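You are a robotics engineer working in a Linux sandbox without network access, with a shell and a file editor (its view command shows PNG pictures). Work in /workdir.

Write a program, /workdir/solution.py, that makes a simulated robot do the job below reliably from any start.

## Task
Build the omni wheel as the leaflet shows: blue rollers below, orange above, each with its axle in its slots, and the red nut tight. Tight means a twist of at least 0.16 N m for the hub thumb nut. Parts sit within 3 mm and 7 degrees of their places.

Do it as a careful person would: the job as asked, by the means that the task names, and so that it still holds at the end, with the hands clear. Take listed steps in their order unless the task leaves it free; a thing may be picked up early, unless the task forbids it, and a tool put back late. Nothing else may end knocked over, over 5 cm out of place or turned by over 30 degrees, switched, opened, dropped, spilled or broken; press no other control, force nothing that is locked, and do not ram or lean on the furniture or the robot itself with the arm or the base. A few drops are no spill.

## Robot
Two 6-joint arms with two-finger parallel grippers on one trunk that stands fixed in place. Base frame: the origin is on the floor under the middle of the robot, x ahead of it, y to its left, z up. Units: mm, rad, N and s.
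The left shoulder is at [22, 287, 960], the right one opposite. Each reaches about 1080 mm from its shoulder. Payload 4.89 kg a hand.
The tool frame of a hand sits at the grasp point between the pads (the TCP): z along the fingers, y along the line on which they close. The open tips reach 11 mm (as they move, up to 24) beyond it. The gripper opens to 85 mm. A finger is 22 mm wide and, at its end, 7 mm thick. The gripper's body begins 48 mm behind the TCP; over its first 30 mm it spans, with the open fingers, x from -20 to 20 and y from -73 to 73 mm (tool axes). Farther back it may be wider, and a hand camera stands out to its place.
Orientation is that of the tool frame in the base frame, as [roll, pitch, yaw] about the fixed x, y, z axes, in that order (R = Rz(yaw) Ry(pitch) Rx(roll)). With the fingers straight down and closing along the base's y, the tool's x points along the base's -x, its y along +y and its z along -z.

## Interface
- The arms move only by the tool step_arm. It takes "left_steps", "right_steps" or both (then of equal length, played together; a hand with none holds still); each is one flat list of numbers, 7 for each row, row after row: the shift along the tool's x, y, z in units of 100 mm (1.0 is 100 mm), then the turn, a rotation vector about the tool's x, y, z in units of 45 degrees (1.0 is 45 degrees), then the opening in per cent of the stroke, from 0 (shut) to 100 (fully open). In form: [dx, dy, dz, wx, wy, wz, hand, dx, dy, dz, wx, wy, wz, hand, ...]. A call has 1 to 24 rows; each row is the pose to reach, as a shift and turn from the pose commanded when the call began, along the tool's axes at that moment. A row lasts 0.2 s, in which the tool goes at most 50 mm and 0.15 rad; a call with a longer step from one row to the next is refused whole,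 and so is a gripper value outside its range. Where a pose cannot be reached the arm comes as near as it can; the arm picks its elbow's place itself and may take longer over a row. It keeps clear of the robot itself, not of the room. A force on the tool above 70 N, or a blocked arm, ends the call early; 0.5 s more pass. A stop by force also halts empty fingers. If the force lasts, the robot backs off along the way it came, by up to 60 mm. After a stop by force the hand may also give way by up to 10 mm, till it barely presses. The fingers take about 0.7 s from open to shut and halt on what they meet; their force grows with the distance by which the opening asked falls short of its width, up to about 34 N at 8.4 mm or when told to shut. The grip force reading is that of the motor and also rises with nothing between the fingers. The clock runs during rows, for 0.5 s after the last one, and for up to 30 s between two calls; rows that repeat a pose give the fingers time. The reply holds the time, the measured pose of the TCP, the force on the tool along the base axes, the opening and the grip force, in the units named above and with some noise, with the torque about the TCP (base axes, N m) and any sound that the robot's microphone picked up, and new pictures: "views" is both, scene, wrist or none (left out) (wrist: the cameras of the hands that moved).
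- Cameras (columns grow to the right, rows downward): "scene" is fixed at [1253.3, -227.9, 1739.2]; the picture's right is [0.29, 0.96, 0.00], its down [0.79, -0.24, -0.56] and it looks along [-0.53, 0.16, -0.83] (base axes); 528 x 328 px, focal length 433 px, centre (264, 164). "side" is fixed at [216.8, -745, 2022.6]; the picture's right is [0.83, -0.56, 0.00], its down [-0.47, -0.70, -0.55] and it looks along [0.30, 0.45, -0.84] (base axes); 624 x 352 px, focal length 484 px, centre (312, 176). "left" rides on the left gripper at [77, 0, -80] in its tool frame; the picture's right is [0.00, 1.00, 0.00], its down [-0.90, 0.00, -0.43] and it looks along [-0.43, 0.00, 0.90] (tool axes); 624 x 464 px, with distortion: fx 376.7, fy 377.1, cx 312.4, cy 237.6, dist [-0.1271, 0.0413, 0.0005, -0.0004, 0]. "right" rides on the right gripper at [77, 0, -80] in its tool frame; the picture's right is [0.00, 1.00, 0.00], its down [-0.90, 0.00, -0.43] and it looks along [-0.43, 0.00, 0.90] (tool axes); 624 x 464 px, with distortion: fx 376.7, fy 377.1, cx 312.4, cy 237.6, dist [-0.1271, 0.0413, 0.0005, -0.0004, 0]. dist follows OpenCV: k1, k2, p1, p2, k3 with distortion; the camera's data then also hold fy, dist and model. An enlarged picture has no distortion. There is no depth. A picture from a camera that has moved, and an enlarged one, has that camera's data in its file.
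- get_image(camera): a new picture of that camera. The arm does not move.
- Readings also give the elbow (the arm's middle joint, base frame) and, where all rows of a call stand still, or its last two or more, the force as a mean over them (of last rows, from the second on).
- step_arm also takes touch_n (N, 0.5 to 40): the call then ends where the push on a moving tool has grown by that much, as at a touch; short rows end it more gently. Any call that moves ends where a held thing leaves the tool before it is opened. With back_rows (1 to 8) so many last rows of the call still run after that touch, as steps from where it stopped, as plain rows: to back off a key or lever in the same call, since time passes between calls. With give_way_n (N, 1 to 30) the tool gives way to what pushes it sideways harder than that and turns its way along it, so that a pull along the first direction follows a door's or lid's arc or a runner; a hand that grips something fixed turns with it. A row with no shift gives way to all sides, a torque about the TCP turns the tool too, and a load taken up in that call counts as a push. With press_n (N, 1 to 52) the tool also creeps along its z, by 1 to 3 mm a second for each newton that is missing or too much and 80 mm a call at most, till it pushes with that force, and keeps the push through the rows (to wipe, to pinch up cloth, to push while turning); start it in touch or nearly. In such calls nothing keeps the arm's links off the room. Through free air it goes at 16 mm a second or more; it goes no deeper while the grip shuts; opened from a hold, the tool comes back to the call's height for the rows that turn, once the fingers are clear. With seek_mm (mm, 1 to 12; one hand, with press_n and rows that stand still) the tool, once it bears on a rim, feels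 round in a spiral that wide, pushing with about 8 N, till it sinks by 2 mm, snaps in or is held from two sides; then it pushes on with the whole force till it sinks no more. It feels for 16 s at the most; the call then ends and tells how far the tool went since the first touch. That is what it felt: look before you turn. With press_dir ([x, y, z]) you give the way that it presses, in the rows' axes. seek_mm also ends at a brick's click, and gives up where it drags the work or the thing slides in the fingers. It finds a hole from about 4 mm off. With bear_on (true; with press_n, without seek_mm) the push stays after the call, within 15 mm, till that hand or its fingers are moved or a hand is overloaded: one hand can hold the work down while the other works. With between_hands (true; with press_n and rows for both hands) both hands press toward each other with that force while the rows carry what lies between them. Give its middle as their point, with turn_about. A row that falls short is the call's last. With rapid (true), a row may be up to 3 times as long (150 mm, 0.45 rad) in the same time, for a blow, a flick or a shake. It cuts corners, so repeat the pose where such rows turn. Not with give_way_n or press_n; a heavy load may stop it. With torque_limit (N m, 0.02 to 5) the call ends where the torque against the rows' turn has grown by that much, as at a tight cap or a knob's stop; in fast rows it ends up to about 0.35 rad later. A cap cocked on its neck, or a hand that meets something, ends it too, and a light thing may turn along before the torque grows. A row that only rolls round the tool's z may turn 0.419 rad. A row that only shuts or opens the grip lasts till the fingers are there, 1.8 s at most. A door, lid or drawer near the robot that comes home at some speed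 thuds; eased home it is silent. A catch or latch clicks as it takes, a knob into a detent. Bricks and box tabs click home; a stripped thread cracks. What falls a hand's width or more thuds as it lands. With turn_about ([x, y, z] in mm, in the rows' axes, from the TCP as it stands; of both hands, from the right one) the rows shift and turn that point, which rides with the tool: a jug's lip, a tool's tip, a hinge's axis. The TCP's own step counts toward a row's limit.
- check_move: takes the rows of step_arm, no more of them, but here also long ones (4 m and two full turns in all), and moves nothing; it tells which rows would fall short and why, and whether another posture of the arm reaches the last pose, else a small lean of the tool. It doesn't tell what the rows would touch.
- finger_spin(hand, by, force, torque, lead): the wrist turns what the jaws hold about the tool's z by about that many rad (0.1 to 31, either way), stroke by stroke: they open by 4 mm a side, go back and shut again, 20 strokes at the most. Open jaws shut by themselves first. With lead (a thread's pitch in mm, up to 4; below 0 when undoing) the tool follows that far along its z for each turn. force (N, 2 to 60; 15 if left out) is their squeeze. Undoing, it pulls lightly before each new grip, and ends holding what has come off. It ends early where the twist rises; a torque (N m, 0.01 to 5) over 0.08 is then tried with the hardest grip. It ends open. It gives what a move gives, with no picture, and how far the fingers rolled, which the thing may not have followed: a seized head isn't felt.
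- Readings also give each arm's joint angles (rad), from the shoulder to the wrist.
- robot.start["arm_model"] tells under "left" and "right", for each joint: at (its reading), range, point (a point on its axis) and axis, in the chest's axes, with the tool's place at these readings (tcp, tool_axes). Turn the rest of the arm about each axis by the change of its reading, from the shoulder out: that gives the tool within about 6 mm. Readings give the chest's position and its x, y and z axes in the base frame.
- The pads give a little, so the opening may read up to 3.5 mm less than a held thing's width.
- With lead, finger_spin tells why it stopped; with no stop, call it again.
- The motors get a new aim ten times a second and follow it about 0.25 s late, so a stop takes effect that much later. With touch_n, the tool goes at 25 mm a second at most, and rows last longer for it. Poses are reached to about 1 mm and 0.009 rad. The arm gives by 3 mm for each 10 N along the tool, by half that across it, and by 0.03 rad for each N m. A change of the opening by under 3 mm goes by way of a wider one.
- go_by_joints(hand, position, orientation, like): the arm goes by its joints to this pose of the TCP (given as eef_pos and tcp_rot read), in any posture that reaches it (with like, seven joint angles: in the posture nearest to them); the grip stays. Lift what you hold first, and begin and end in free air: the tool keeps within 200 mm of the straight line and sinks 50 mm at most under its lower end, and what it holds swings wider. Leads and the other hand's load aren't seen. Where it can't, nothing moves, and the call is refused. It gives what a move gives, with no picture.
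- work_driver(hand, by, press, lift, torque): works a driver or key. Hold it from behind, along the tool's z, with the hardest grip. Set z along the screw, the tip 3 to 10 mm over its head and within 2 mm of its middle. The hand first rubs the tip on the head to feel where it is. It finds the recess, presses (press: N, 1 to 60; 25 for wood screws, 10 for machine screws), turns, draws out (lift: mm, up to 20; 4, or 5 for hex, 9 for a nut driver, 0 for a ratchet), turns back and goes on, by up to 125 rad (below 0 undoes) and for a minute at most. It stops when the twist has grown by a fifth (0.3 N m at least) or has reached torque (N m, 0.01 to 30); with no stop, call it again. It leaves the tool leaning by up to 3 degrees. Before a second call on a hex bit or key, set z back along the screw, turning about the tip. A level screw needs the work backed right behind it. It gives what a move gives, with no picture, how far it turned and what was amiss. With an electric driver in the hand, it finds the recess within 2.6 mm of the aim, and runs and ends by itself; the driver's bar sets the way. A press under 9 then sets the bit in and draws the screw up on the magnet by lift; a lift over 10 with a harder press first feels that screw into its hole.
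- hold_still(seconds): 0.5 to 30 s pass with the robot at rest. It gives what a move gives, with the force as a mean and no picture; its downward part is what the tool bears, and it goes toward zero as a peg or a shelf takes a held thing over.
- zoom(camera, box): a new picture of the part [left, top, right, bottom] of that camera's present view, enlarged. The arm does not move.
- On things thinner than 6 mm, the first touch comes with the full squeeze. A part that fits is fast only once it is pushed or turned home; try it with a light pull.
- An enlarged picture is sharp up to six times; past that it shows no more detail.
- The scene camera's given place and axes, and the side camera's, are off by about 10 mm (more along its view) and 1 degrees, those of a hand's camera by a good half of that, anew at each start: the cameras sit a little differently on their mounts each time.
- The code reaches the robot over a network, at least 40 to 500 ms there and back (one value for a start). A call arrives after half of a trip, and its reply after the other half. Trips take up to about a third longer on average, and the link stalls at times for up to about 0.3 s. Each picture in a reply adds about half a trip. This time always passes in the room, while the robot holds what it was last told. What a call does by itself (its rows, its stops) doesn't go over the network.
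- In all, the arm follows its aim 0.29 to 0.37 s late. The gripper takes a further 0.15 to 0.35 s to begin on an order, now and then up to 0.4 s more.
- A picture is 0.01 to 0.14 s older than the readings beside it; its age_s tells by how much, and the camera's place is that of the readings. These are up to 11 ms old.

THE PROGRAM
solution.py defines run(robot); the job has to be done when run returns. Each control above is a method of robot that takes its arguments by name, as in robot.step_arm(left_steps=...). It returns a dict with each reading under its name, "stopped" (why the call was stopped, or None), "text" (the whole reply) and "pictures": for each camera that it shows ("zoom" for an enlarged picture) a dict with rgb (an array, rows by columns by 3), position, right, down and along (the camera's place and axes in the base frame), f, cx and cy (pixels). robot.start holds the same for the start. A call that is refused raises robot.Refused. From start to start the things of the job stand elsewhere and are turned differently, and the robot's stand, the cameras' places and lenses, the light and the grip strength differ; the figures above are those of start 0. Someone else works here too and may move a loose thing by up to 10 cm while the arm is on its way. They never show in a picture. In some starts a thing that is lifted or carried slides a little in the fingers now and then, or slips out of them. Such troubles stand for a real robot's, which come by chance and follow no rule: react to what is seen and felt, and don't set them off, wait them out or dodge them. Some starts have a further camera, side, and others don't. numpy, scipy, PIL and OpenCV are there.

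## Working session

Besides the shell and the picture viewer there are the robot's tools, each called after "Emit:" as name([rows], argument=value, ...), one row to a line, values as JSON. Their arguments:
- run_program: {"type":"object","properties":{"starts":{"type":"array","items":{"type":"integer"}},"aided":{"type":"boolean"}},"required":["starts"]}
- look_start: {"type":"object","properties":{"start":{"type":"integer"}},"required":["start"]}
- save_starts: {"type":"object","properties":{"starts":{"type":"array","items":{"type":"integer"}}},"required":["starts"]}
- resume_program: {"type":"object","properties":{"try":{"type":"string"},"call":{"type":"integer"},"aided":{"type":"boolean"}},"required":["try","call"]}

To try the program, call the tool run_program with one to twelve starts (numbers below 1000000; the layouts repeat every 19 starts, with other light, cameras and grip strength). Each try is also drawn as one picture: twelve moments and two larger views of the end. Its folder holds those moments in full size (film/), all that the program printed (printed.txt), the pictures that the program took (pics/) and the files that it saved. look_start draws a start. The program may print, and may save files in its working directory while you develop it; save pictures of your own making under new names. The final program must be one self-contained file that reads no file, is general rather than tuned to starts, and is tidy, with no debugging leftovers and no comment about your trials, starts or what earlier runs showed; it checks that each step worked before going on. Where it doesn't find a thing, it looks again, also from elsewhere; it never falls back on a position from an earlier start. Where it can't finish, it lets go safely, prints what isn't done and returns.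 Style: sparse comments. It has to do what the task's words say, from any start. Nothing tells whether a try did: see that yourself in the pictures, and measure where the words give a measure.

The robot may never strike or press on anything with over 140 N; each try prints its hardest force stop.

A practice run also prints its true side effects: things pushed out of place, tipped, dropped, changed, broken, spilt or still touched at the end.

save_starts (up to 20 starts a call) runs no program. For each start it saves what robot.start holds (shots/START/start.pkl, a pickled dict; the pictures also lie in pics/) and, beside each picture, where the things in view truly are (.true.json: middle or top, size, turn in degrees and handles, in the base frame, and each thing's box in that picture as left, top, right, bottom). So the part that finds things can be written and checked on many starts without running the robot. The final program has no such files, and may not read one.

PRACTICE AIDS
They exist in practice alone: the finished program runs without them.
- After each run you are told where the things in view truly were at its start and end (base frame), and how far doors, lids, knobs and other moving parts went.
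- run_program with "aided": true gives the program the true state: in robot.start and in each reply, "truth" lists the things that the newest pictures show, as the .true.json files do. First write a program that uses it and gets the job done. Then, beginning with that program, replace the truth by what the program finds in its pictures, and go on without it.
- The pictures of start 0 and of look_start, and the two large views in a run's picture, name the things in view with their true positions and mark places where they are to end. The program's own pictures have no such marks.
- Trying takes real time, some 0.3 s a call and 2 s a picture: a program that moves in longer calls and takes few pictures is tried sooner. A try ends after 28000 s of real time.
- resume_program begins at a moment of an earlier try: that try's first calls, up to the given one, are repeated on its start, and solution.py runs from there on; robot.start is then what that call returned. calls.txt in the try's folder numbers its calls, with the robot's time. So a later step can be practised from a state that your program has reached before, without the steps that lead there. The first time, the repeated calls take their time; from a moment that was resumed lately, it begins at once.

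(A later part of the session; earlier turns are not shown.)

```bash
cd /workdir && cat src/e_job.py
```

```text
def along_axis(part_pose, yaw, height):
    """A tool pose that points down a part's axis, with the TCP at `height` over the part's origin."""
    axis = part_pose.axis * np.sign(part_pose.axis[2])
    return Pose(part_pose.p + height * axis, swing(UP, axis) @ pointing_down(yaw))


def grasps(part, pose, toward, table):
    """Ways to take hold of a part, as (tool pose, cost)."""
    tip = tip_reach(part.width)
    found = []
    if part in ROLLERS or slant(pose.axis) > 1.0:
        for axis in (pose.axis, -pose.axis):
            for roll in np.arange(-0.4, 0.41, 0.1):
                for pitch in np.arange(-0.5, 0.51, 0.1):
                    R = pointing_down(bearing(axis)) @ turn([roll, 0, 0]) @ turn([0, pitch, 0])
                    low = 11 * abs(R[2, 0]) + (part.width / 2 + 13) * abs(R[2, 1])
                    depth = np.clip(pose.p[2] - table - 2.5 - low, 3.0, 7.0)
                    skew = abs(R[:, 2] @ axis) if part in ROLLERS else abs(abs(R[:, 2] @ axis) - 0.4)
                    found.append((Pose(pose.p + R[:, 2] * (depth - tip), R), 0.6 * abs(roll) + skew + 0.3 * abs(pitch)))
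        return found
    for yaw in toward + np.arange(-5, 6) * 0.39:
        for pitch in np.arange(-0.45, 0.46, 0.05):
            tips = along_axis(pose, yaw, part.grip_height + 11 * abs(np.sin(pitch)))
            tool = tips.nudged(np.r_[0, 0, 0, 0, pitch, 0]).backed(tip)
            found.append((tool, abs(pitch) + 2 * abs(tool.R[2, 1]) + 2 * max(slant(tool.axis) - 0.3, 0)))
    return found


def nearest_turned(choices, tool):
    """The choices, with a cost for turning away from the tool's pose."""
    return [(pose, cost + 0.5 * np.linalg.norm(pose.R - tool.R)) for pose, cost in choices]


class Watcher(Bench):
    """Finds and measures the parts."""

    def calibrate(self, hand, near):
        """Finds how the camera sits on the hand; returns the hub's pose, or None if no hub shows there."""
        sightings = []
        for yaw, distance, aim, pitch in CALIBRATION_VIEWS:
            view = self.view_of(hand, near, distance, 90 if sightings else 110, yaw, aim, pitch)
            pose = find_plate(view, HUB, near)
            if pose is None:
                return None
            sightings.append((view, pose))
            near = pose.p
        mount, pose, misfit = fit_mount(sightings, sightings[0][1])
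        if misfit > 0.3:
            return None
        hand.mount, hand.calibrated = mount, True
        return pose

    def survey(self):
        """Finds the hub, calibrates both hand cameras on it and lists the loose parts."""
        for stations in (NEAR_STATIONS, WIDE_STATIONS):
            views = self.overview(stations)
            for place in self.plates_in(views, HUB, self.table + HUB.thickness)[:3]:
                for hand in self.hands:
                    pose = self.wheel if hand.calibrated else self.calibrate(hand, place)
                    if pose is None:
                        break
                    if self.wheel is not None and apart(pose.p, self.wheel.p) < 5:
                        hand.bias += self.wheel.p - pose.p
                    else:
                        self.wheel = pose
                    place = pose.p
                else:
                    self.table = self.wheel.p[2] - HUB.thickness
                    for view in views:
                        view.refresh()
                    self.take_stock(views)
                    return True
        raise Trouble("the hub plate does not show")

    def wheel_in(self, view, within=45.0, spread=TILTED):
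        """Measures the wheel's top plate anew, if the picture shows it."""
        foot = self.wheel.backed(-self.top.boss_height - 4)
        view.blank(np.r_[foot.apply(ring(9, 5)), self.hub.apply(ring(9, 5, POST_TOP))])
        pose, quality = fit_plate(view, self.top, self.wheel, spread)
        if quality < 0.5:
            view.refresh()
            pose = find_plate(view, self.top, self.wheel.p, within, unlike_hub=self.top is not HUB)
        if pose is not None:
            self.wheel = pose
        return pose is not None

    def see_wheel(self, hand):
        """A close picture of the wheel from above."""
        seen = False
        for attempt in range(5):
            if attempt in (1, 3) and not seen:
                self.wheel_in(self.view_of(hand, self.wheel.p, 380, 240), 150.0)
            if attempt == 4 and not seen:
                for place in self.plates_in(self.overview(WIDE_STATIONS), self.top, self.wheel.p[2])[:1]:
                    self.wheel = Pose(place, self.wheel.R)
            before = self.wheel.p
            view = self.view_of(hand, before, 215, 84, yaw=0.7 * (attempt == 2), aim=0.22, pitch=-0.1)
            seen = self.wheel_in(view)
            if seen and apart(before, self.wheel.p) < 14:
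                return view
        raise Trouble("the wheel does not show")

    def part_in(self, view, part, near, within):
        """The part's pose if it shows near the point, or on top of something there."""
        if part is HUB:
            return self.hub if self.wheel_in(view, within) else None
        for lift in range(0, 61, 15):
            if isinstance(part, Plate):
                pose = find_plate(view, part, near + UP * lift, within, unlike_hub=self.top is not HUB)
            else:
                pose = find_round(view, part, near + UP * lift, within, self.seated[part])
            if pose is not None:
                return pose
        return None

    def locate(self, hand, thing):
        """The pose of a loose part, looked for where it was last seen and then round about."""
        radius = thing.part.span + 27
        for wide, yaw in ((False, 0.0), (True, 0.0), (True, 0.9)):
            view = self.view_of(hand, thing.place, 320 if wide else 150 + radius, radius + 115 * wide, yaw)
            pose = self.part_in(view, thing.part, thing.place, 130.0 if wide else 30.0)
            if pose is not None:
                thing.place = pose.p
                return pose
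        self.things.remove(thing)
        raise Trouble(f"the {thing.part.name} is not where it was")

    def next_thing(self, part):
        """The handiest loose part of its kind."""
        for stations in (None, NEAR_STATIONS, WIDE_STATIONS):
            if stations:
                self.take_stock(self.overview(stations))
            found = [thing for thing in self.things if thing.part is part]
            if found:
                thing = min(found, key=lambda t: apart(t.place, self.wheel.p) + 300 * t.tries
                            + 250 * (self.hand_for(t.place) is not self.active))
                thing.tries += 1
                return thing
        self.things.append(Thing(part, self.wheel.p))
        raise Trouble(f"no loose {part.name} shows")

    def measure_held(self, view, hand):
        """Measures how the part lies in the fingers, and then the wheel behind it."""
        part, guess, before = hand.load, view.tool @ hand.held, self.wheel.p
        if isinstance(part, Plate):
            pose, quality = fit_plate(view, part, guess, TILTED, (4, 3, 2, 1.2, 0.7))
        else:
            pose, quality = fit_held(view, part, guess)
        if quality < 0.5:
            raise Trouble(f"the {part.name} has shifted in the fingers")
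        hand.held = view.tool.inverse() @ pose
        view.blank(pose.apply(part.hull))
        if not self.wheel_in(view, spread=RESTING) or apart(self.wheel.p, before) > 10:
            raise Trouble("the wheel has moved")


class Handler(Watcher):
    """Picks parts up, carries them and sets them down."""

    def close_on(self, hand, part, grasp):
        hand.settle(grasp.backed(22), 1.2)
        hand.move(grasp, step=4.0, touch_n=4.0)
        short = (grasp.p - hand.pose.p) @ grasp.axis
        if short > 4.5:
            raise Trouble(f"the fingers met something {short:.0f} mm above the {part.name}")
        hand.shut_on(part)

    def pick(self, hand, thing, pose=None, spare=12.0):
        """Grasps a part, after a last look from close by, and checks that it is held."""
        part = thing.part
        pose = pose or self.locate(hand, thing)
        hand.opening = part.width + spare
        for _ in range(4):
            grasp = self.best_pose(hand, grasps(part, pose, hand.toward(pose.p), self.table), hand.opening, thing)
            self.travel(hand, grasp.backed(28))
            before, pose = pose, self.part_in(hand.look(pose.p, part.span + 13), part, pose.p, 25.0)
            if pose is None:
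                raise Trouble(f"the {part.name} has moved")
            thing.place = pose.p
            if np.linalg.norm(pose.p - before.p) < 5:
                break
        choices = nearest_turned(grasps(part, pose, hand.toward(pose.p), self.table), grasp)
        self.close_on(hand, part, self.best_pose(hand, choices, hand.opening, thing))
        hand.load, hand.held = part, hand.pose.inverse() @ pose
        hand.held.p[1] = 0.0
        if thing in self.things:
            self.things.remove(thing)

    def carry(self, hand, goal):
        """Takes the held part to a pose of the tool."""
        hang = np.linalg.norm(hand.held.p) + hand.load.rest + 3
        hand.check_load(hand.move(*self.route(hand, goal, hang, max(hand.load.span + 12, 45)), step=30.0))

    def let_go(self, hand, spare):
        """Opens and draws back; returns where the part was left."""
        pose = hand.pose @ hand.held
        hand.grip(hand.load.width + spare)
        hand.load = None
        hand.move(hand.pose.backed(30), step=10.0)
        return pose

    def set_down(self, hand, spot):
        """Lowers the held part on to a place on the table, the way up that it rests best."""
        part = hand.load
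        now = (hand.pose @ hand.held).axis
        R = swing(now, unit(now * [1, 1, 0]) if part in ROLLERS else UP * -np.sign(hand.held.axis[2])) @ hand.pose.R
        R = swing(R[:, 2], -UP, 1 - 0.5 / max(slant(R[:, 2]), 0.5)) @ R
        choices = []
        for spin in np.arange(-8, 8) * np.pi / 8:
            spun = turn(UP * spin) @ R
            choices.append((Pose(spot + UP * part.rest - spun @ hand.held.p, spun), 0.15 * abs(spin)))
        tool = self.best_pose(hand, choices, part.width + 10)
        self.carry(hand, tool.shifted(UP * 12))
        hand.check_load(hand.move(tool.shifted(UP * -6), step=2.5, touch_n=3.0))
        pose = self.let_go(hand, 10.0)
        if part is HUB:
            self.wheel = pose.backed(-self.rise)
        else:
            self.things.append(Thing(part, pose.p))

    def set_aside(self, hand, shunned=()):
        if hand.load is HUB:
            self.set_down(hand, self.work_site())
        else:
            self.set_down(hand, self.free_spot(hand, hand.load.span + 4, [(self.wheel.p, SITE_RADIUS), *shunned]))

    def recover(self, hand):
        """Leaves the hand empty and clear of the work."""
        if hand.holds:
            hand.check_load(hand.move(hand.pose.shifted(UP * 15), step=10.0))
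            self.set_aside(hand)
        elif hand.load:
            fallen = (hand.pose @ hand.held).at_height(self.table + hand.load.rest + 2).p
            if hand.load is HUB:
                self.wheel = Pose(fallen + UP * (self.rise - 2), self.wheel.R)
            else:
                self.things.append(Thing(hand.load, fallen))
            hand.load = None
        if hand.opening == 0:
            hand.grip(hand.gap + 9)
        if hand.pose.p[2] < self.table + 110:
            hand.move(hand.pose.backed(15), hand.pose.backed(15).at_height(self.table + 130), step=15.0)

    def clear_off(self):
        """Leaves both hands empty and away from the wheel."""
        for hand in sorted(self.hands, key=lambda hand: hand is not self.active):
            for attempt in range(3):
                try:
                    if attempt == 2 and hand.holds:
                        hand.move(hand.pose.at_height(self.table + 20), step=3.0, touch_n=3.0)
                        self.let_go(hand, 10.0)
                    self.recover(hand)
                    self.park(hand)
                    break
                except Trouble as trouble:
                    print(f"While clearing off: {trouble}.")


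class Job(Handler):
    """The steps of the leaflet. Each does one piece of work a call, and returns True once it finds all of it done."""

    tightened = False

    def until_done(self, step, *args):
        troubles = 0
        for _ in range(40):
            try:
                if troubles:
                    self.recover(self.active)
                if step(*args):
                    return
            except (Trouble, ValueError) as trouble:
                troubles += 1
                if troubles > 10:
                    raise GiveUp(str(trouble))
                print(f"Trying again: {trouble}.")
        raise GiveUp("the attempts led nowhere")

    def wheel_in_reach(self):
        """Brings the wheel to level table where both arms reach all round it."""
        level = slant(self.wheel.axis) < 0.03
        if level and max(apart(hand.base, self.wheel.p) for hand in self.hands) < 832:
            return True
        site = self.work_site()
        if level and apart(site, self.wheel.p) < 20:
            return True
        for thing in self.things:
            if apart(thing.place, site) < SITE_RADIUS:
                hand = self.hand_for(thing.place)
                self.pick(hand, thing)
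                self.set_aside(hand, [(site, SITE_RADIUS)])
                return False
        hand = self.hand_for(self.wheel.p)
        self.see_wheel(hand)
        self.pick(hand, Thing(HUB, self.hub.p), self.hub)
        self.set_down(hand, site)
        self.see_wheel(hand)
        return False

    def seat(self, k):
        """Pose of a roller in pocket k of the top plate."""
        return self.wheel @ lying(SEAT_RADIUS * heading(k * FIFTH) - SEAT_DEPTH * UP, k * FIFTH + np.pi / 2)

    def inspect(self, hand, part):
        """The empty pockets, and the poses of rollers that lie on the wheel but not in their slots."""
        view = self.see_wheel(hand)
        empty, askew = list(range(5)), []
        self.seated[part] = []
        for place, area, _ in blobs(view, part, self.wheel.p[2]):
            if apart(place, self.wheel.p) > 72 or area < 250:
                continue
            k = min(range(5), key=lambda k: apart(self.seat(k).p, place))
            seat = self.seat(k)
            pose, quality = fit_round(view, part, seat, (3, 6, 6, 0.3, 0.1))
            ends = seat.inverse().apply(pose.apply(np.array([-20 * UP, 20 * UP])))
            trace("pocket", k, ends - [[0, 0, -20], [0, 0, 20]], quality)
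            if k in empty and quality > 0.5 and np.abs(ends[:, 1]).max() < 1.4 and abs(ends[:, 2].mean()) < 1.5:
                empty.remove(k)
                self.seated[part].append(seat.p)
            else:
                askew.append(find_round(view, part, place, 8.0) or pose)
        return empty, askew

    def roller_tools(self, hand, k):
        """Tool poses that put the held roller into pocket k, as (pose, cost)."""
        seat, held = self.seat(k), hand.held
        found = []
        for axis in (seat.axis, -seat.axis):
            R = pointing_down(bearing(axis))
            now = R @ held.axis
            R = swing(now * np.sign(now @ axis), axis) @ R
            for roll in np.arange(-0.2, 0.21, 0.025):
                rolled = turn(axis * roll) @ R
                found.append((Pose(seat.p - rolled @ held.p, rolled), abs(roll)))
        return found

    def insert_roller(self, hand, empty):
        part = hand.load
        k = min(empty, key=lambda k: apart(self.seat(k).p, hand.base))
        for attempt in range(4):
            if abs(hand.held.axis[2]) > 0.3:
                self.set_aside(hand)
                return
            if attempt == 0:
                tool = self.best_pose(hand, self.roller_tools(hand, k), 28.0, lift=20.0)
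            self.carry(hand, tool.shifted(UP * 16))
            self.measure_held(hand.look((self.seat(k).p + self.wheel.p) / 2, 62), hand)
            if abs(hand.held.axis[2]) > 0.3:
                continue
            tool = self.best_pose(hand, nearest_turned(self.roller_tools(hand, k), tool), 28.0, lift=20.0)
            hand.settle(tool.shifted(UP * 8), 0.6)
            hand.check_load(hand.move(tool.shifted(UP * -1.5), step=1.5, touch_n=8.0))
            trace("down", hand.pose.p - tool.p, hand.read("wrist_force"), hand.held.p, hand.held.axis)
            if hand.pose.p[2] - tool.p[2] < 2.5:
                self.let_go(hand, 6.0)
                return
        raise Trouble(f"the {part.name} does not go into its slots")

    def rollers_in(self, part):
        hand = self.hand_for(self.wheel.p)
        empty, askew = self.inspect(hand, part)
        if not self.wheel_in_reach():
            return False
        if askew:
            self.pick(hand, Thing(part, askew[0].p), askew[0], 8.0)
        elif empty:
            thing = self.next_thing(part)
            hand = self.hand_for(thing.place)
            self.pick(hand, thing)
        else:
            return True
        self.insert_roller(hand, empty)
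        return False

    def post_tools(self, hand):
        """Tool poses at which the held plate rests on the stack, or the nut on the stud's thread, as (pose, cost)."""
        part = hand.load
        height = NUT_START - self.rise if part is NUT else part.thickness
        twist = FIFTH / 2 if part is SPOKE else 0.0
        places = [self.wheel @ Pose(UP * height, turn(UP * (twist + k * FIFTH))) for k in range(5)]
        return [(place @ hand.held.inverse(), 0.0) for place in places]

    def mount(self, hand):
        """Lowers the held plate or nut over the wheel's post and leaves it there."""
        part = hand.load
        tool = self.best_pose(hand, self.post_tools(hand), part.width, lift=70.0)
        for _ in range(3):
            clear = self.hub.p[2] + STUD_TOP + part.rest - (tool @ hand.held).p[2]
            # From here the camera sees the wheel past the rim of what the hand holds.
            lookout = Pose(self.wheel.p - tool.R @ [80.0, 0.0, 135.0], tool.R)
            self.carry(hand, lookout.at_height(max(lookout.p[2], tool.p[2] + clear + 12)))
            self.measure_held(hand.look(), hand)
            tool = min(nearest_turned(self.post_tools(hand), tool), key=lambda choice: choice[1])[0]
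            self.carry(hand, tool.shifted(UP * (clear + 9)))
            hand.settle(tool.shifted(UP * (clear + 3)), 0.6)
            hand.check_load(hand.move(tool.shifted(UP * -4), step=2.0, touch_n=8.0))
            trace("mount", hand.pose.p - tool.p, hand.held.p, hand.held.axis, hand.touched)
            if hand.pose.p[2] - tool.p[2] > 2.0:
                hand.send([np.zeros(6)] * 2, press_n=12.0, seek_mm=3.0, press_dir=list(-hand.pose.R[2]))
                trace("seek", hand.pose.p - tool.p, hand.reply)
                hand.check_load(hand.move(hand.pose.at_height(tool.p[2] - 4), step=2.0, touch_n=8.0))
                trace("mount", hand.pose.p - tool.p, hand.touched)
            if abs(hand.pose.p[2] - tool.p[2]) <= 2.0:
                self.things.append(Thing(part, self.let_go(hand, 12.0).p))
                return
        raise Trouble(f"the {part.name} does not go on to the post")

    def plate_seated(self, thing):
        """Checks a plate that lies on the wheel, and takes it off again if it is not down on the stack."""
        hand = self.hand_for(thing.place)
        pose = self.locate(hand, thing)
        trace("plate", self.wheel.inverse().apply(pose.p), np.degrees(wrap(pose.yaw - self.wheel.yaw, FIFTH)), pose.axis)
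        if abs(pose.p[2] - self.wheel.p[2] - thing.part.thickness) < 1.8 and slant(pose.axis) < 0.025:
            self.things.remove(thing)
            self.stack.append(thing.part)
            self.wheel = pose
            return True
        self.pick(hand, thing, pose)
        self.set_aside(hand)
        return False

    def layer(self, roller, plate):
        """Five rollers in their slots, and the plate that closes the slots."""
        for thing in self.things:
            if thing.part is plate and apart(thing.place, self.wheel.p) < 100:
                return self.plate_seated(thing)
        if self.rollers_in(roller):
            thing = self.next_thing(plate)
            hand = self.hand_for(thing.place)
            self.pick(hand, thing)
            self.mount(hand)
        return False

    def regrip_nut(self, hand):
        hand.grip(NUT.width + 12)
        hand.roll(wrap(hand.pose.yaw - np.pi - hand.toward(hand.pose.p)) - STROKE / 2)
        hand.shut_on(NUT)

    def screw_down(self, hand, nut):
        """Turns the nut stroke by stroke until it bears. The push keeps the wheel from spinning along."""
        hand.opening = NUT.width + 12
        grasp = Pose(nut.p + UP * (tip_reach(NUT.width) + NUT.grip_height), pointing_down(hand.toward(nut.p) + STROKE / 2))
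        self.travel(hand, grasp.backed(28))
        self.close_on(hand, NUT, grasp)
        for _ in range(11):
            stopped = hand.roll(STROKE, press_n=10.0, torque_limit=0.25)
            trace("stroke", hand.pose.p - grasp.p, wrap(hand.pose.yaw - np.pi - hand.toward(hand.pose.p)), hand.read("ft_torque"), hand.reply)
            self.regrip_nut(hand)
            if stopped:
                break
        self.tightened = self.tighten(hand)
        hand.grip(NUT.width + 12)
        hand.move(hand.pose.backed(30), step=10.0)

    def tighten(self, hand):
        """Turns in small steps, bearing down hard, until the wrist has felt the twist twice running."""
        push = dict(press_n=25.0, bear_on=True)
        hand.send([np.zeros(6)] * 8, **push)
        twists = [0.0]
        for _ in range(30):
            hand.roll(0.02, **push)
            twists.append(hand.read("ft_torque")[2])
            if min(twists[-2:]) > TIGHT:
                trace("twists", twists)
                return True
        trace("twists", twists)
        return False

    def nut_on(self):
        thing = self.next_thing(NUT)
        hand = self.hand_for(thing.place)
        pose = self.locate(hand, thing)
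        if pose.p[2] > self.wheel.p[2]:
            self.see_wheel(hand)
        height = pose.p[2] - self.wheel.p[2] - COVER.boss_height - NUT.rest
        trace("nut", pose.p - self.wheel.p, height, pose.axis)
        if -3 < height < 11 and apart(pose.p, self.wheel.p) < 4 and slant(pose.axis) < 0.2:
            if self.tightened and height < 2.0:
                return True
            self.screw_down(hand, pose)
            return False
        self.tightened = False
        if apart(pose.p, self.wheel.p) < 70 or self.wheel_in_reach():
            self.pick(hand, thing, pose)
            if slant(hand.held.axis) > 0.3 or apart(pose.p, self.wheel.p) < 70:
                self.set_aside(hand)
            else:
                self.mount(hand)
        return False


def run(robot):
    job = Job(robot)
    steps = [
        ("finding the parts", job.survey),
        ("the blue rollers and the spoke plate", job.layer, BLUE, SPOKE),
        ("the orange rollers and the cover", job.layer, ORANGE, COVER),
        ("the nut", job.nut_on),
    ]
    try:
        while steps:
            job.until_done(*steps[0][1:])
            steps.pop(0)
        print("The wheel is built and its nut is tight.")
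    except GiveUp as reason:
        print(f"Not done: {'; '.join(step[0] for step in steps)} ({reason}).")
    finally:
        job.clear_off()
```

```bash
cd /workdir && cat src/b_view.py src/b_vision.py
```

```text
class View:
    """A picture from a hand camera, with its geometry."""

    def __init__(self, picture, hand, gap):
        self.hand, self.gap = hand, gap
        self.rgb = np.asarray(picture["rgb"], np.float32)
        self.f, self.centre = picture["f"], np.array([picture["cx"], picture["cy"]])
        axes = np.array([picture["right"], picture["down"], picture["along"]]).T
        self.reported = Pose(np.array(picture["position"], float), Rotation.from_matrix(axes).as_matrix())
        self.refresh()

    def refresh(self):
        self.given = self.reported.shifted(self.hand.bias)
        self.tool = self.given @ Pose(CAMERA_AT, CAMERA_AXES).inverse()
        self.camera = self.given.nudged(self.hand.mount)
        self.free = np.ones(self.rgb.shape[:2], np.uint8)
        self.blank_fingers()

    def project(self, points, camera=None):
        q = (camera or self.camera).inverse().apply(points)
        return q[..., :2] / np.maximum(q[..., 2:], 5.0) * self.f + self.centre

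    def rays(self, pixels, camera=None):
        flat = (pixels - self.centre) / self.f
        return unit(np.concatenate([flat, np.ones_like(flat[..., :1])], -1)) @ (camera or self.camera).R.T

    def on_plane(self, pixels, plane, camera=None):
        """Where the pixels' rays meet the xy plane of a pose, in that pose's own axes."""
        camera = camera or self.camera
        eye, rays = plane.inverse().apply(camera.p), self.rays(pixels, camera) @ plane.R
        return eye + rays * (-eye[2] / np.minimum(rays[..., 2:], -1e-3))

    def on_level(self, pixels, z):
        return self.on_plane(pixels, Pose(UP * z, np.eye(3))) + UP * z

    def scale(self, point):
        """Pixels to the mm at a point."""
        return self.f / np.linalg.norm(point - self.camera.p)

    def blank_fingers(self):
        inner, tip = self.gap / 2, tip_reach(self.gap)
        slack = 0.7 if self.hand.calibrated else 9.0
        pieces = (
            [(11, inner, inner + 7.5, tip), (11, inner, inner + 7.5, tip - 38)],
            [(8, inner + 7, inner + 11, tip - 3), (8, inner + 7, inner + 17, tip - 38)],
            [(14, inner + 1, inner + 24, tip - 40), (20, inner + 1, inner + 32, tip - 50),
             (20, 5, 70, tip - 95)],
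        )
        for side in (-1, 1):
            for piece in pieces:
                corners = [(sx * (x + slack), side * y, z + dz) for x, y0, y1, z in piece for sx in (-1, 1)
                           for y in (y0 - slack, y1 + slack) for dz in (-slack, slack)]
                self.blank(self.tool.apply(np.array(corners)))

    def blank(self, points):
        """Leaves out what lies behind the hull of the points."""
        cv2.fillConvexPoly(self.free, cv2.convexHull(np.int32(self.project(points).clip(-5000, 5000))), 0)

    def sample(self, image, pixels):
        """The image at the pixels (rows x columns x 2); NaN outside it and on the fingers."""
        pixels = pixels.astype(np.float32)
        values = cv2.remap(np.asarray(image, np.float32), pixels, None, cv2.INTER_LINEAR,
                           borderMode=cv2.BORDER_REPLICATE)
        values[cv2.remap(self.free, pixels, None, cv2.INTER_NEAREST) == 0] = np.nan
        return values

    def tones(self, rgb=None):
        """Log brightness, red over green and green over blue, all zero on the bare table."""
        r, g, b = np.moveaxis(np.log((self.rgb if rgb is None else rgb) + 8) - self.hand.tint, -1, 0)
        return np.stack([(r + g + b) / 3, r - g, g - b], -1)


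def grid(centre, half_x, half_y, cell):
    """Level points round a centre, x along the first index and y along the second."""
    x, y = np.meshgrid(np.arange(-half_x, half_x + 1e-6, cell), np.arange(-half_y, half_y + 1e-6, cell), indexing="ij")
    return np.stack([x, y, np.zeros_like(x)], -1) + centre


def is_wood(tones):
    return (np.abs(tones[..., 1] - 0.04) < 0.12) & (np.abs(tones[..., 2] - 0.02) < 0.12)


def is_bare_table(tones):
    return (tones[..., 0] > -0.24) & (np.abs(tones[..., 1]) < 0.06) & (np.abs(tones[..., 2]) < 0.09)


def table_tint(views, area):
    """Log colour of the lighter wood within the area."""
    colours = np.concatenate([v.sample(v.rgb, v.project(area)).reshape(-1, 3) for v in views])
    colours = np.log(colours[np.isfinite(colours[:, 0])] + 8)
    warmth = colours[:, 0] - colours[:, 2]
    wood = colours[np.abs(warmth - np.median(warmth)) < 0.15]
    return np.median(wood[wood.mean(1) >= np.median(wood.mean(1))], axis=0)


def solve(residuals, start, spread, loose):
    """Robust least squares with a prior of the given spread round zero."""
    count = len(residuals(start))
    weight = np.sqrt(40.0 / max(count, 40))

    def cost(x):
        r = residuals(x) / loose
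        return np.r_[weight * np.sign(r) * np.sqrt(np.log1p(r * r)), x / spread]

    fit = least_squares(cost, start, x_scale=spread, diff_step=None, max_nfev=25, ftol=1e-4)
    return fit.x


def plate_edges(view, plate, pose, reach):
    """For each outline point: the nearest edge's pixel, its strength, and whether the point is in view."""
    offsets = np.arange(-reach - 0.8, reach + 0.81, 0.1)
    pixels = view.project(pose.apply(plate.points[:, None] + plate.normals[:, None] * offsets[:, None]))
    rgb = view.sample(view.rgb, pixels)
    seen = np.isfinite(rgb).all((1, 2))
    face = view.sample(view.rgb, view.project(pose.apply(plate.face))[None])[0]
    face = face[np.isfinite(face[:, 0])]
    if len(face) < 3:
        return pixels[:, 0], np.zeros(len(pixels)), seen & False
    face = np.median(face, axis=0)
    rgb = np.nan_to_num(rgb)
    blur = max(1.5, 8.0 / view.scale(pose.p))
    slope = gaussian_filter1d(rgb, blur, axis=1, order=1) * blur / (face.mean() + 8)
    strength = np.hypot(slope.mean(-1), 2 * (slope[..., 0] - slope[..., 2]))
    inner = view.tones(np.roll(rgb, 7, axis=1))
    middle = inner[:, len(offsets) // 2]
    seen &= ~(is_blue(middle) | is_orange(middle) | is_red(middle))
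    inner = inner - view.tones(face)
    likeness = np.exp(-(inner[..., 0] / 0.5) ** 2 - ((inner[..., 1] + inner[..., 2]) / 0.2) ** 2)
    peak = (strength >= np.roll(strength, 1, 1)) & (strength >= np.roll(strength, -1, 1))
    score = np.sqrt(strength) * likeness * peak * (np.abs(offsets) <= reach) * np.exp(-0.5 * (offsets / reach) ** 2)
    rows, best = np.arange(len(score)), score.argmax(1)
    return pixels[rows, best], score[rows, best] * seen, seen


def edge_errors(view, plate, pose, pixels, chosen, camera=None):
    camera = camera or view.camera
    eye, rays = pose.inverse().apply(camera.p), view.rays(pixels[chosen], camera) @ pose.R
    points = plate.points[chosen]
    hits = eye + rays * ((points[:, 2] - eye[2]) / rays[:, 2])[:, None]
    return ((hits - points) * plate.normals[chosen]).sum(1)


RESTING = np.array([20, 20, 0.4, 2e-3, 2e-3, 0.3])
TILTED = np.array([20, 20, 10, 0.1, 0.1, 0.3])


def fit_plate(view, plate, start, spread, reaches=(3.0, 2.0, 1.2, 0.7)):
    """The plate's pose near `start`, and the share of its visible outline that fits."""
    x = np.zeros(6)
    for reach in reaches:
        pixels, score, seen = plate_edges(view, plate, start.nudged(x), reach)
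        chosen = score > 0.08
        if chosen.sum() < 50:
            return start, 0.0
        x = solve(lambda x: edge_errors(view, plate, start.nudged(x), pixels, chosen), x, spread, reach / 5)
    pose = start.nudged(x)
    pixels, score, seen = plate_edges(view, plate, pose, 1.5)
    errors = edge_errors(view, plate, pose, pixels, score > 0.08)
    return pose, (np.abs(errors) < 0.35).sum() / max(seen.sum(), 150)


def spot_plates(view, plate, centre, half_x, half_y, cell=2.0):
    """Rough poses of what looks like the plate at the centre's height, with scores, best first."""
    points = grid(centre, half_x + 76, half_y + 76, cell)
    tones = view.sample(view.tones(), view.project(points))
    seen = np.isfinite(tones[..., 0])
    inside = np.where(seen, plate.shows(tones), 0.35).astype(np.float32)
    outside = np.where(seen, plate.shows(tones) | HUB.shows(tones), 0.35).astype(np.float32)
    shape = grid(np.zeros(3), 76, 76, cell)
    radius, middle = np.linalg.norm(shape, axis=-1), len(shape) // 2
    yaws = [0.0] if plate.black else np.arange(0, FIFTH, FIFTH / 18)
    scores = []
    for yaw in yaws:
        body = np.float32(radius < 61)
        if not plate.black:
            corners = (plate.outline @ turn(UP * yaw).T)[:, 1::-1] / cell + middle
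            body = cv2.fillPoly(body * 0, [np.int32(corners * 16)], 1.0, shift=4)
        rest = np.float32((radius < 72) & (body == 0))
        scores.append(cv2.matchTemplate(inside, body / body.sum(), cv2.TM_CCORR)
                      - cv2.matchTemplate(outside, rest / rest.sum(), cv2.TM_CCORR))
    best, which = np.max(scores, axis=0), np.argmax(scores, axis=0)
    found = []
    while best.max() > 0.3:
        i, j = np.unravel_index(best.argmax(), best.shape)
        found.append((float(best[i, j]), Pose(points[i + middle, j + middle], turn(UP * yaws[which[i, j]]))))
        cv2.circle(best, (int(j), int(i)), int(80 / cell), 0, -1)
    return found


def hole_depth(view, pose):
    """How much darker than the face the middle of a grey plate is: the cover has a hole there, the hub a post."""
    light = view.tones()[..., 0]
    middle = view.sample(light, view.project(grid(pose.p + UP * COVER.boss_height, 10, 10, 1.0)))
    face = view.sample(light, view.project(pose.apply(COVER.face))[None])
    if np.isnan(middle).any() or np.isnan(face).all():
        return np.nan
    return np.nanmedian(face) - np.percentile(middle, 12)


def find_plate(view, plate, near, within=45.0, unlike_hub=False):
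    """The plate's pose if it shows within that distance of the point, else None."""
    fits = []
    for _, rough in spot_plates(view, plate, near, within, within, 1.0 if within < 60 else 2.0)[:2]:
        starts = [rough]
        if plate.black:
            starts = [rough.nudged(np.r_[0, 0, 0, 0, 0, yaw]) for yaw in np.arange(0, FIFTH, FIFTH / 18)]
            starts = sorted(starts, key=lambda s: -plate_edges(view, plate, s, 3.0)[1].sum())[:3]
        for start in starts:
            for rise in (0.0, -7.0, 7.0):
                sight = start.p - view.camera.p
                fits.append(fit_plate(view, plate, start.shifted(sight * rise / sight[2]), TILTED, (4, 3, 2, 1.2, 0.7)))
                if fits[-1][1] > 0.72:
                    break
            if fits[-1][1] > 0.72:
                break
    if not plate.black and not unlike_hub:
        fits = [f for f in fits if not (hole_depth(view, f[0]) > 0.8 if plate is HUB else hole_depth(view, f[0]) < 0.5)]
    pose, quality = max(fits, key=lambda f: f[1], default=(None, 0.0))
    return pose if quality > 0.5 else None


def fit_mount(sightings, hub):
    """The camera's true seat on the hand, from views of the hub; also the hub's pose and the worst misfit."""
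    edges = []
    for view, pose in sightings:
        pixels, score, _ = plate_edges(view, HUB, pose, 0.7)
        edges.append((view, pixels, score > 0.08))

    def errors(x):
        return [edge_errors(v, HUB, hub.nudged(x[6:]), pixels, chosen, v.given.nudged(x[:6])) for v, pixels, chosen in edges]

    spread = np.r_[[30.0] * 3, [0.05] * 3, [100.0] * 3, 0.1, 0.1, 0.5]
    x = np.zeros(12)
    for loose in (5.0, 0.25):
        x = solve(lambda x: np.concatenate(errors(x)), x, spread, loose)
    return x[:6], hub.nudged(x[6:]), max(np.median(np.abs(e)) for e in errors(x))


def blobs(view, part, z):
    """Patches of the part's colour that are large enough: (place at height z, area in mm^2, mask)."""
    mask = np.uint8(part.shows(view.tones())) & view.free
    mask = cv2.morphologyEx(mask, cv2.MORPH_OPEN, np.ones((3, 3), np.uint8))
    count, labels, stats, centres = cv2.connectedComponentsWithStats(mask)
    found = []
    for k in range(1, count):
        place = view.on_level(centres[k], z)
        cosine = unit(place - view.camera.p) @ view.camera.axis
        area = stats[k, cv2.CC_STAT_AREA] * cosine ** 3 / view.scale(place) ** 2
        if area > 120 and stats[k, cv2.CC_STAT_AREA] > 25:
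            found.append((place, area, np.uint8(labels == k)))
    return found


def lies_on_wood(view, mask):
    rim = (cv2.dilate(mask, np.ones((15, 15), np.uint8)) > cv2.dilate(mask, np.ones((5, 5), np.uint8))) & (view.free > 0)
    return rim.any() and is_wood(view.tones()[rim]).mean() > 0.4


def round_edges(view, part, pose, reach):
    """The part's edge rows, with the offset of the picture's edge from each, and which are found and in view."""
    rows = part.edges(pose.inverse().apply(view.camera.p))
    offsets = np.arange(-reach - 1.0, reach + 1.01, 0.05)
    rgb = view.sample(view.rgb, view.project(pose.apply(rows[:, None, :3] + rows[:, None, 3:6] * offsets[:, None])))
    blur = max(3.0, 16.0 / view.scale(pose.p))
    slope = np.linalg.norm(gaussian_filter1d(rgb, blur, axis=1, order=1, truncate=3), axis=-1) * blur
    hue = gaussian_filter1d(view.tones(rgb)[..., 1:] @ part.hue, blur, axis=1, truncate=2)
    drop = np.roll(hue, 12, 1) - np.roll(hue, -12, 1)
    crease = (rows[:, 6] == CREASE)[:, None]
    weight = np.where(crease, 0.4 * (np.abs(drop) < 0.3) * (hue > 0.3) * (reach < 2), np.clip(drop - 0.1, 0, 0.5))
    peak = (slope >= np.roll(slope, 1, 1)) & (slope >= np.roll(slope, -1, 1)) & (np.abs(offsets) <= reach)
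    score = np.nan_to_num(np.sqrt(slope) * weight * peak * np.exp(-0.5 * (offsets / reach) ** 2))
    seen = np.isfinite(drop[:, len(offsets) // 2])
    return rows, offsets[score.argmax(1)], score.max(1) > 0.2, seen


def fit_round(view, part, start, spread, reaches=(5.0, 2.5, 1.2, 0.7, 0.5)):
    """The part's pose near `start`, and the share of its visible outline that fits."""
    x = np.zeros(5)
    for reach in reaches:
        pose = start.nudged(np.r_[x, 0])
        rows, offsets, found, _ = round_edges(view, part, pose, reach if reach > 1 or part is not NUT else 1.0)
        if found.sum() < 15:
            return start, 0.0
        rows, normals = rows[found], rows[found, 3:6] @ pose.R.T
        targets = pose.apply(rows[:, :3]) + normals * offsets[found, None]
        weights = np.where(rows[:, 6] == BORE, 2.0, 0.3 if part is NUT else 1.0)

        def errors(x):
            return weights * ((start.nudged(np.r_[x, 0]).apply(rows[:, :3]) - targets) * normals).sum(1)

        x = solve(errors, x, np.array(spread), reach / 4)
    pose = start.nudged(np.r_[x, 0])
    rows, offsets, found, seen = round_edges(view, part, pose, 1.5)
    good = found & (np.abs(offsets) < np.where((rows[:, 6] == RIM) & (part is NUT), 0.9, 0.35))
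    counted = seen & (rows[:, 6] != CREASE)
    return pose, (good & counted).sum() / max(counted.sum(), 40)


def lying(place, yaw):
    """Pose of a round part on its side, with its axis along `yaw` and its x axis up."""
    return Pose(place, np.c_[UP, heading(yaw - np.pi / 2), heading(yaw)])


def best_fit(view, part, starts):
    best = (None, 0.0)
    for start, spread in starts:
        best = max(best, fit_round(view, part, start, spread), key=lambda fit: fit[1])
        if best[1] > 0.8:
            break
    return best


def find_round(view, part, near, within, shunned=()):
    """The pose of the loose part that is nearest to the point, else None."""
    patches = [b for b in blobs(view, part, near[2]) if apart(b[0], near) < within and b[1] > 200]
    patches = [b for b in patches if all(apart(b[0], other) > 12 for other in shunned)]
    for place, area, mask in sorted(patches, key=lambda b: apart(b[0], near)):
        spots = view.on_level(np.argwhere(mask)[::5, ::-1].astype(float), near[2])[:, :2]
        spreads, axes = np.linalg.eigh(np.cov(spots.T))
        yaw = bearing(axes[:, 1])
        places = [place]
        if area > 900 and part is not NUT:
            places += [place + side * np.sqrt(spreads[1]) * heading(yaw) for side in (-0.85, 0.85)]
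        starts = [(lying(p, yaw + off), (8, 20, 20, 1.0, 0.2)) for off in (0, 0.7, -0.7, 1.57) for p in places]
        if part is NUT:
            tilts = [np.eye(3)] + [turn(0.5 * heading(k * FIFTH)) for k in range(5)]
            starts = [(Pose(place, R), (20, 20, 8, 0.3, 0.3)) for R in tilts] + starts
        pose, quality = best_fit(view, part, starts)
        if quality > 0.55:
            return pose if pose.axis[2] >= 0 else pose.nudged(np.r_[0, 0, 0, np.pi, 0, 0])
    return None


def fit_held(view, part, guess):
    """The pose of a round part between the fingers, and how well it fits."""
    hinge, ahead = view.tool.R[:, 1], view.tool.R[:, 0]
    starts = [guess.turned(hinge * pitch, guess.p).shifted(ahead * shift)
              for shift in (0, -7, 7) for pitch in (0, -0.35, 0.35)]
    return best_fit(view, part, [(start, (4, 4, 4, 0.3, 0.3)) for start in starts])
```

```bash
cd /workdir && cat src/d_bench.py src/x_debug.py tmp/x_norollers.py ed.py; ls runs | tail -20
```

```text
@dataclass(eq=False)
class Thing:
    """A loose part and where it was last seen."""
    part: object
    place: np.ndarray
    tries: int = 0


def room(tool, gap, points):
    """Least distance between the hand and the points; below zero where they collide."""
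    x, y, z = tool.inverse().apply(points).T
    back = tip_reach(gap) - z
    half_x = np.interp(back, [38, 45, 72, 100], [11, 14, 20, 38])
    half_y = gap / 2 + np.interp(back, [0, 10, 38, 51, 85], [7.5, 9, 17, 30.5, 49])
    fingers = np.max([np.abs(x) - half_x, np.abs(y) - half_y, -back], axis=0)
    camera = np.max([np.abs(x - 60) - 45, np.abs(y) - 30, z + 60], axis=0)
    return min(fingers.min(), camera.min())


def leaning_sheet(cells, covered):
    """Points on a sheet that leans back from the near edge of any wide patch of covered table."""
    covered = cv2.morphologyEx(np.uint8(covered), cv2.MORPH_CLOSE, np.ones((3, 9), np.uint8))
    wide = cv2.morphologyEx(covered, cv2.MORPH_OPEN, np.ones((1, int(220 / CELL) | 1), np.uint8))
    feet = [cells[wide[:, j].argmax(), j] for j in range(0, wide.shape[1], 4) if wide[:, j].any()]
    return np.array([foot + (0.55 * h, 0, h) for foot in feet for h in range(0, 200, 12)]).reshape(-1, 3)


def from_segment(point, a, b):
    along = (b - a)[:2]
    share = np.clip((point[:2] - a[:2]) @ along / (along @ along + 1e-9), 0, 1)
    return apart(point, a[:2] + share * along)


class Bench:
    """The two hands and what they know of the table."""

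    def __init__(self, robot):
        self.robot = robot
        self.hands = [Hand(robot, "left"), Hand(robot, "right")]
        self.table = BENCH_HEIGHT
        self.cells = grid(np.array([750.0, 0.0, 0.0]), 400, 760, CELL)
        self.bare, self.leaflet = None, np.zeros((0, 3))
        self.things = []
        self.stack, self.seated = [HUB], {BLUE: [], ORANGE: [], NUT: []}
        self.wheel = None
        self.active = self.hands[0]

    @property
    def top(self):
        return self.stack[-1]

    @property
    def rise(self):
        return sum(plate.thickness for plate in self.stack[1:])

    @property
    def hub(self):
        """The hub plate's pose; `wheel` is that of the plate on top."""
        return self.wheel.backed(self.rise)

    def hand_for(self, point):
        """The hand that is at work, if the point lies handy for it, else the nearer one."""
        if apart(self.active.base, point) < 840 and point[1] * self.active.side > -130:
            return self.active
        return min(self.hands, key=lambda hand: apart(hand.base, point))

    def park(self, hand):
        home = Pose(np.array([500.0, 440.0 * hand.side, self.table + 260]), pointing_down(0))
        if np.linalg.norm(hand.pose.p - home.p) > 20:
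            self.travel(hand, home)

    def use(self, hand):
        for other in self.hands:
            if other is not hand:
                self.park(other)
        self.active = hand
        return hand

    def obstacles(self, without=None):
        """Upright cylinders as (middle of the top, radius)."""
        found = []
        for thing in self.things:
            if thing is without:
                continue
            if isinstance(thing.part, Plate):
                found += [(thing.place, 62.0), (thing.place + UP * thing.part.boss_height, thing.part.boss_radius)]
            else:
                found.append((thing.place + UP * 11, 18.0))
        if self.wheel is not None and self.active.load is not HUB:
            found += [(self.hub.p + UP * STUD_TOP, 4.0), (self.hub.p + UP * POST_TOP, 9.0), (self.wheel.p + UP * 9, 63.0)]
        return found

    def route(self, hand, goal, hang, radius):
        """Stops on the way to the goal that keep a load of this radius, `hang` under the TCP, off everything."""
        start = hand.pose
        tops = [top[2] for top, r in self.obstacles() if from_segment(top, start.p, goal.p) < r + radius]
        z = max([self.table + 11, *tops]) + 9 + hang
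        stops = [start.at_height(z)] if start.p[2] < z - 1 else []
        return stops + ([goal.at_height(z)] if goal.p[2] < z - 1 else []) + [goal]

    def travel(self, hand, goal):
        """Moves an empty hand."""
        stops = [goal]
        if apart(hand.pose.p, goal.p) > 25 or abs(wrap(hand.pose.yaw - goal.yaw)) > 0.3:
            stops = self.route(hand, goal, 40.0, 90.0)
        stopped = hand.move(*stops)
        if stopped:
            raise Trouble(f"the {hand.name} arm stopped: {stopped}")

    def view_of(self, hand, target, distance, radius, yaw=0.0, aim=0.3, pitch=0.0):
        self.travel(self.use(hand), hand.viewpoint(target, distance, hand.toward(target) + yaw, aim, pitch))
        return hand.look(target, radius)

    def overview(self, stations):
        views = []
        for hand in self.hands:
            self.use(hand)
            for x, y in stations:
                pose = Pose(np.array([x, y * hand.side, self.table + 390]), pointing_down(0) @ turn([0, -0.12, 0]))
                self.travel(hand, hand.within_reach(pose))
                views.append(hand.look())
            if not hand.tint.any():
                hand.tint = table_tint(views[-len(stations):], grid(np.array([800, 0, self.table]), 150, 500, 8))
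        return views

    def plates_in(self, views, plate, z):
        """Rough places of what looks like the plate, best first."""
        found = []
        for view in views:
            for score, pose in spot_plates(view, plate, np.array([780.0, 0.0, z]), 330, 700):
                depth = 1.0 if plate.black else hole_depth(view, pose)
                if plate is HUB and depth > 0.7 or plate is COVER and len(self.stack) < 3 and depth < 0.62:
                    score -= 0.3
                found.append((score, pose.p))
        places = []
        for score, place in sorted(found, key=lambda f: -f[0]):
            if score > 0.42 and all(apart(place, other) > 50 for other in places):
                places.append(place)
        return places

    def take_stock(self, views):
        """Lists the loose parts and maps the bare table."""
        self.things = []
        for plate in (SPOKE, COVER):
            if plate not in self.stack:
                places = self.plates_in(views, plate, self.table + 6 + plate.thickness)
                self.things += [Thing(plate, p) for p in places if apart(p, self.wheel.p) > 40][:2]
        for part in (BLUE, ORANGE, NUT):
            patches = [b for view in views for b in blobs(view, part, self.table + 13) if lies_on_wood(view, b[2])]
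            for place, area, _ in sorted(patches, key=lambda b: -b[1]):
                known = any(t.part is part and apart(t.place, place) < 24 for t in self.things)
                if not known and 200 < area < 1600 and apart(place, self.wheel.p) > 66:
                    self.things.append(Thing(part, place))
        cells = self.cells + UP * self.table
        tones = np.array([v.sample(cv2.GaussianBlur(v.tones(), (0, 0), 1), v.project(cells)) for v in views])
        votes = is_bare_table(tones).sum(0) / np.maximum(np.isfinite(tones[..., 0]).sum(0), 1)
        bare = np.uint8((votes >= 0.5) | (self.distances(self.wheel.p) < 78))
        self.bare = cv2.morphologyEx(cv2.medianBlur(bare, 5), cv2.MORPH_OPEN, np.ones((5, 5), np.uint8)) > 0
        self.leaflet = leaning_sheet(cells, ~is_wood(tones).any(0) & (cells[..., 0] > self.wheel.p[0]))

    def distances(self, point):
        return np.hypot(self.cells[..., 0] - point[0], self.cells[..., 1] - point[1])

    def clearance(self, overlook=0.0):
        """Distance from each cell to the end of the bare table, overlooking things of that size."""
        size = int(overlook / CELL) | 1
        kernel = cv2.getStructuringElement(cv2.MORPH_ELLIPSE, (size, size))
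        bare = cv2.morphologyEx(np.uint8(self.bare), cv2.MORPH_CLOSE, kernel)
        return cv2.distanceTransform(np.pad(bare, 1), cv2.DIST_L2, 5)[1:-1, 1:-1] * CELL

    def cheapest(self, cost):
        return self.cells[np.unravel_index(cost.argmin(), cost.shape)] + UP * self.table

    def free_spot(self, hand, radius, shunned):
        """A place on the bare table, near the hand and in easy reach, with room for something of this radius."""
        space = self.clearance(12.0)
        for top, r in [*self.obstacles(), *shunned]:
            space = np.minimum(space, self.distances(top) - r)
        too_far = np.maximum(self.distances(hand.base) - 840, 0)
        return self.cheapest(self.distances(hand.pose.p) + 20 * np.maximum(radius + 30 - space, 0) + 5 * too_far)

    def work_site(self):
        """A level place for the hub in easy reach of both arms, with few loose parts on it."""
        reach = np.max([self.distances(hand.base) for hand in self.hands], axis=0)
        cost = 0.1 * self.distances(self.wheel.p) + 3 * np.maximum(reach - 805, 0)
        cost += 10 * np.maximum(90 - self.clearance(60.0), 0)
        for thing in self.things:
            plate = isinstance(thing.part, Plate)
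            cost += (1000 if plate else 40) * (self.distances(thing.place) < SITE_RADIUS + (50 if plate else 0))
        return self.cheapest(cost)

    def best_pose(self, hand, choices, gap, without=None, lift=40.0):
        """Of (tool pose, cost) pairs, the reachable one with the least cost and room round the hand."""
        place = choices[0][0].p
        points = [top + ring(r, 24) for top, r in self.obstacles(without) if r < 50 or apart(top, place) > r + 3]
        points = np.concatenate([*points, self.leaflet])
        points = np.r_[points[np.linalg.norm(points - place, axis=1) < 250], np.zeros((1, 3))]
        rated = []
        for pose, cost in choices:
            askance = abs(wrap(pose.yaw - np.pi - hand.toward(pose.p)))
            if askance < 2.5 and hand.reaches(pose) and hand.reaches(pose.shifted(UP * lift)):
                rated.append((cost + 0.05 * askance + 0.1 * np.clip(2.5 - room(pose, gap, points), 0, 15), pose))
        if not rated:
            raise Trouble(f"the {hand.name} arm cannot reach {place.round()}")
        return min(rated, key=lambda r: r[0])[1]




import os, pickle, time, traceback
_LOG = []
_look = Hand.look
def _dlook(self, *a):
    v = _look(self, *a)
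    fr = [f.name for f in traceback.extract_stack()[-5:-1]]
    _LOG.append(dict(hand=self.name, gap=v.gap, mount=self.mount, bias=self.bias.copy(), tint=self.tint, cal=self.calibrated, by=fr, t=self.reply['time_s'],
                     centre=a[0] if a else None, load=self.load and self.load.name, held=self.held and (self.held.p, self.held.R),
                     wheel=_JOB[0].wheel and (_JOB[0].wheel.p, _JOB[0].wheel.R), top=_JOB[0].top.name))
    pickle.dump(_LOG, open('log.pkl', 'wb'))
    return v
Hand.look = _dlook
_JOB = []
class _Count:
    def __init__(self, robot):
        self._r, self.calls = robot, 0
    def __getattr__(self, name):
        f = getattr(self._r, name)
        if name in ('start', 'Refused'):
            return f
        def g(**k):
            self.calls += 1
            return f(**k)
        return g
_init = Bench.__init__
def _dinit(self, robot):
    _init(self, _Count(robot)); _JOB[:] = [self]
Bench.__init__ = _dinit
_until = Job.until_done
def _duntil(self, step, *a, **k):
    _until(self, step, *a, **k)
    print('done', step.__name__, *[x.name for x in a if hasattr(x, 'name')])
Job.until_done = _duntil
def _fmt(x):
    if isinstance(x, dict):
        return str({k: v for k, v in x.items() if not k.startswith(('left', 'right', 'chest', 'stopped in')) and k not in ('text', 'pictures', 'time_s') and v is not None})[:260]
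    if isinstance(x, (np.ndarray, list, float, np.floating)):
        return ' '.join(str(np.round(x, 2)).split())
    return str(x)
def trace(*a):
    t = max(h.reply['time_s'] for h in _JOB[0].hands)
    with open('trace.txt', 'a') as f:
        f.write(f"[{t:.0f}s c{_JOB[0].robot.calls} p{len(_LOG)-1}] " + ' '.join(_fmt(x) for x in a) + '\n')
_send = Hand.send
def _dsend(self, rows, **o):
    r = _send(self, rows, **o)
    odd = {k: v for k, v in self.reply.items() if not k.startswith(('left', 'right', 'chest', 'stopped')) and k not in ('text', 'pictures', 'time_s') and v is not None}
    if odd or r and not self.touched: trace('  !', self.name, str(r)[:150], odd)
    return r
Hand.send = _dsend
for _n in ('pick', 'set_down', 'recover', 'take_stock'):
    def _wrap(f, n):
        def g(self, *a, **k):
            if n == 'pick': trace('pick', a[0].name, a[1].part.name, a[1].place.round())
            if n == 'set_down': trace('set_down', a[0].load.name, a[1].round())
            r = f(self, *a, **k)
            if n == 'pick': trace('  held', a[0].held.p, a[0].held.axis, a[0].gap, 'tool', a[0].pose.axis)
            if n == 'take_stock': trace('stock', self.wheel.p, [], *[f"{t.part.name[:3]}{t.place[:2].astype(int)}" for t in self.things], 'leaflet', self.leaflet[np.abs(self.leaflet[:, 1]) < 100][:1])
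            return r
        return g
    setattr(Job, _n, _wrap(getattr(Job, _n), _n))
_print = print
def print(*a):
    t = max(h.reply['time_s'] for h in _JOB[0].hands) if _JOB else 0
    trace('#', *a); _print(f"[{t:.0f}s]", *[str(x)[:90] for x in a]) if 'done' != a[0] else None
np.set_printoptions(suppress=True, linewidth=200)


def _rollers(self, part):
    self.see_wheel(self.hand_for(self.wheel.p))
    return self.wheel_in_reach()
Job.rollers_in = _rollers
_tight = Job.tighten
def _tighten(self, hand):
    ok = _tight(self, hand)
    push = dict(press_n=25.0, bear_on=True); tw = []
    if ok and not hasattr(self, 'tested'):
        self.tested = True
        way = 1 if self.hands[0].mount[0] > 0 else -1
        for _ in range(14):
            hand.roll(0.02 * way, **push); tw.append(hand.read('ft_torque')[2])
        trace('on', way, tw)
        return way > 0
    return ok
Job.tighten = _tighten
def sub(f,a,b,c=1):
    f='/workdir/src/'+f;s=open(f).read();assert a in s,(f,a);open(f,'w').write(s.replace(a,b) if c==0 else s.replace(a,b,c))
def between(f,a,b,new):
    f='/workdir/src/'+f;s=open(f).read();i=s.index(a);j=s.index(b,i+1) if b else len(s);open(f,'w').write(s[:i]+new+s[j:])
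005_start0
005_start10
005_start14
005_start15
005_start7
005_start8
006_start4
007_start4
008_start4
009_start4
010_start1
010_start17
010_start4
010_start8
011_start10
011_start13
011_start15
011_start17
011_start2
011_start7
```

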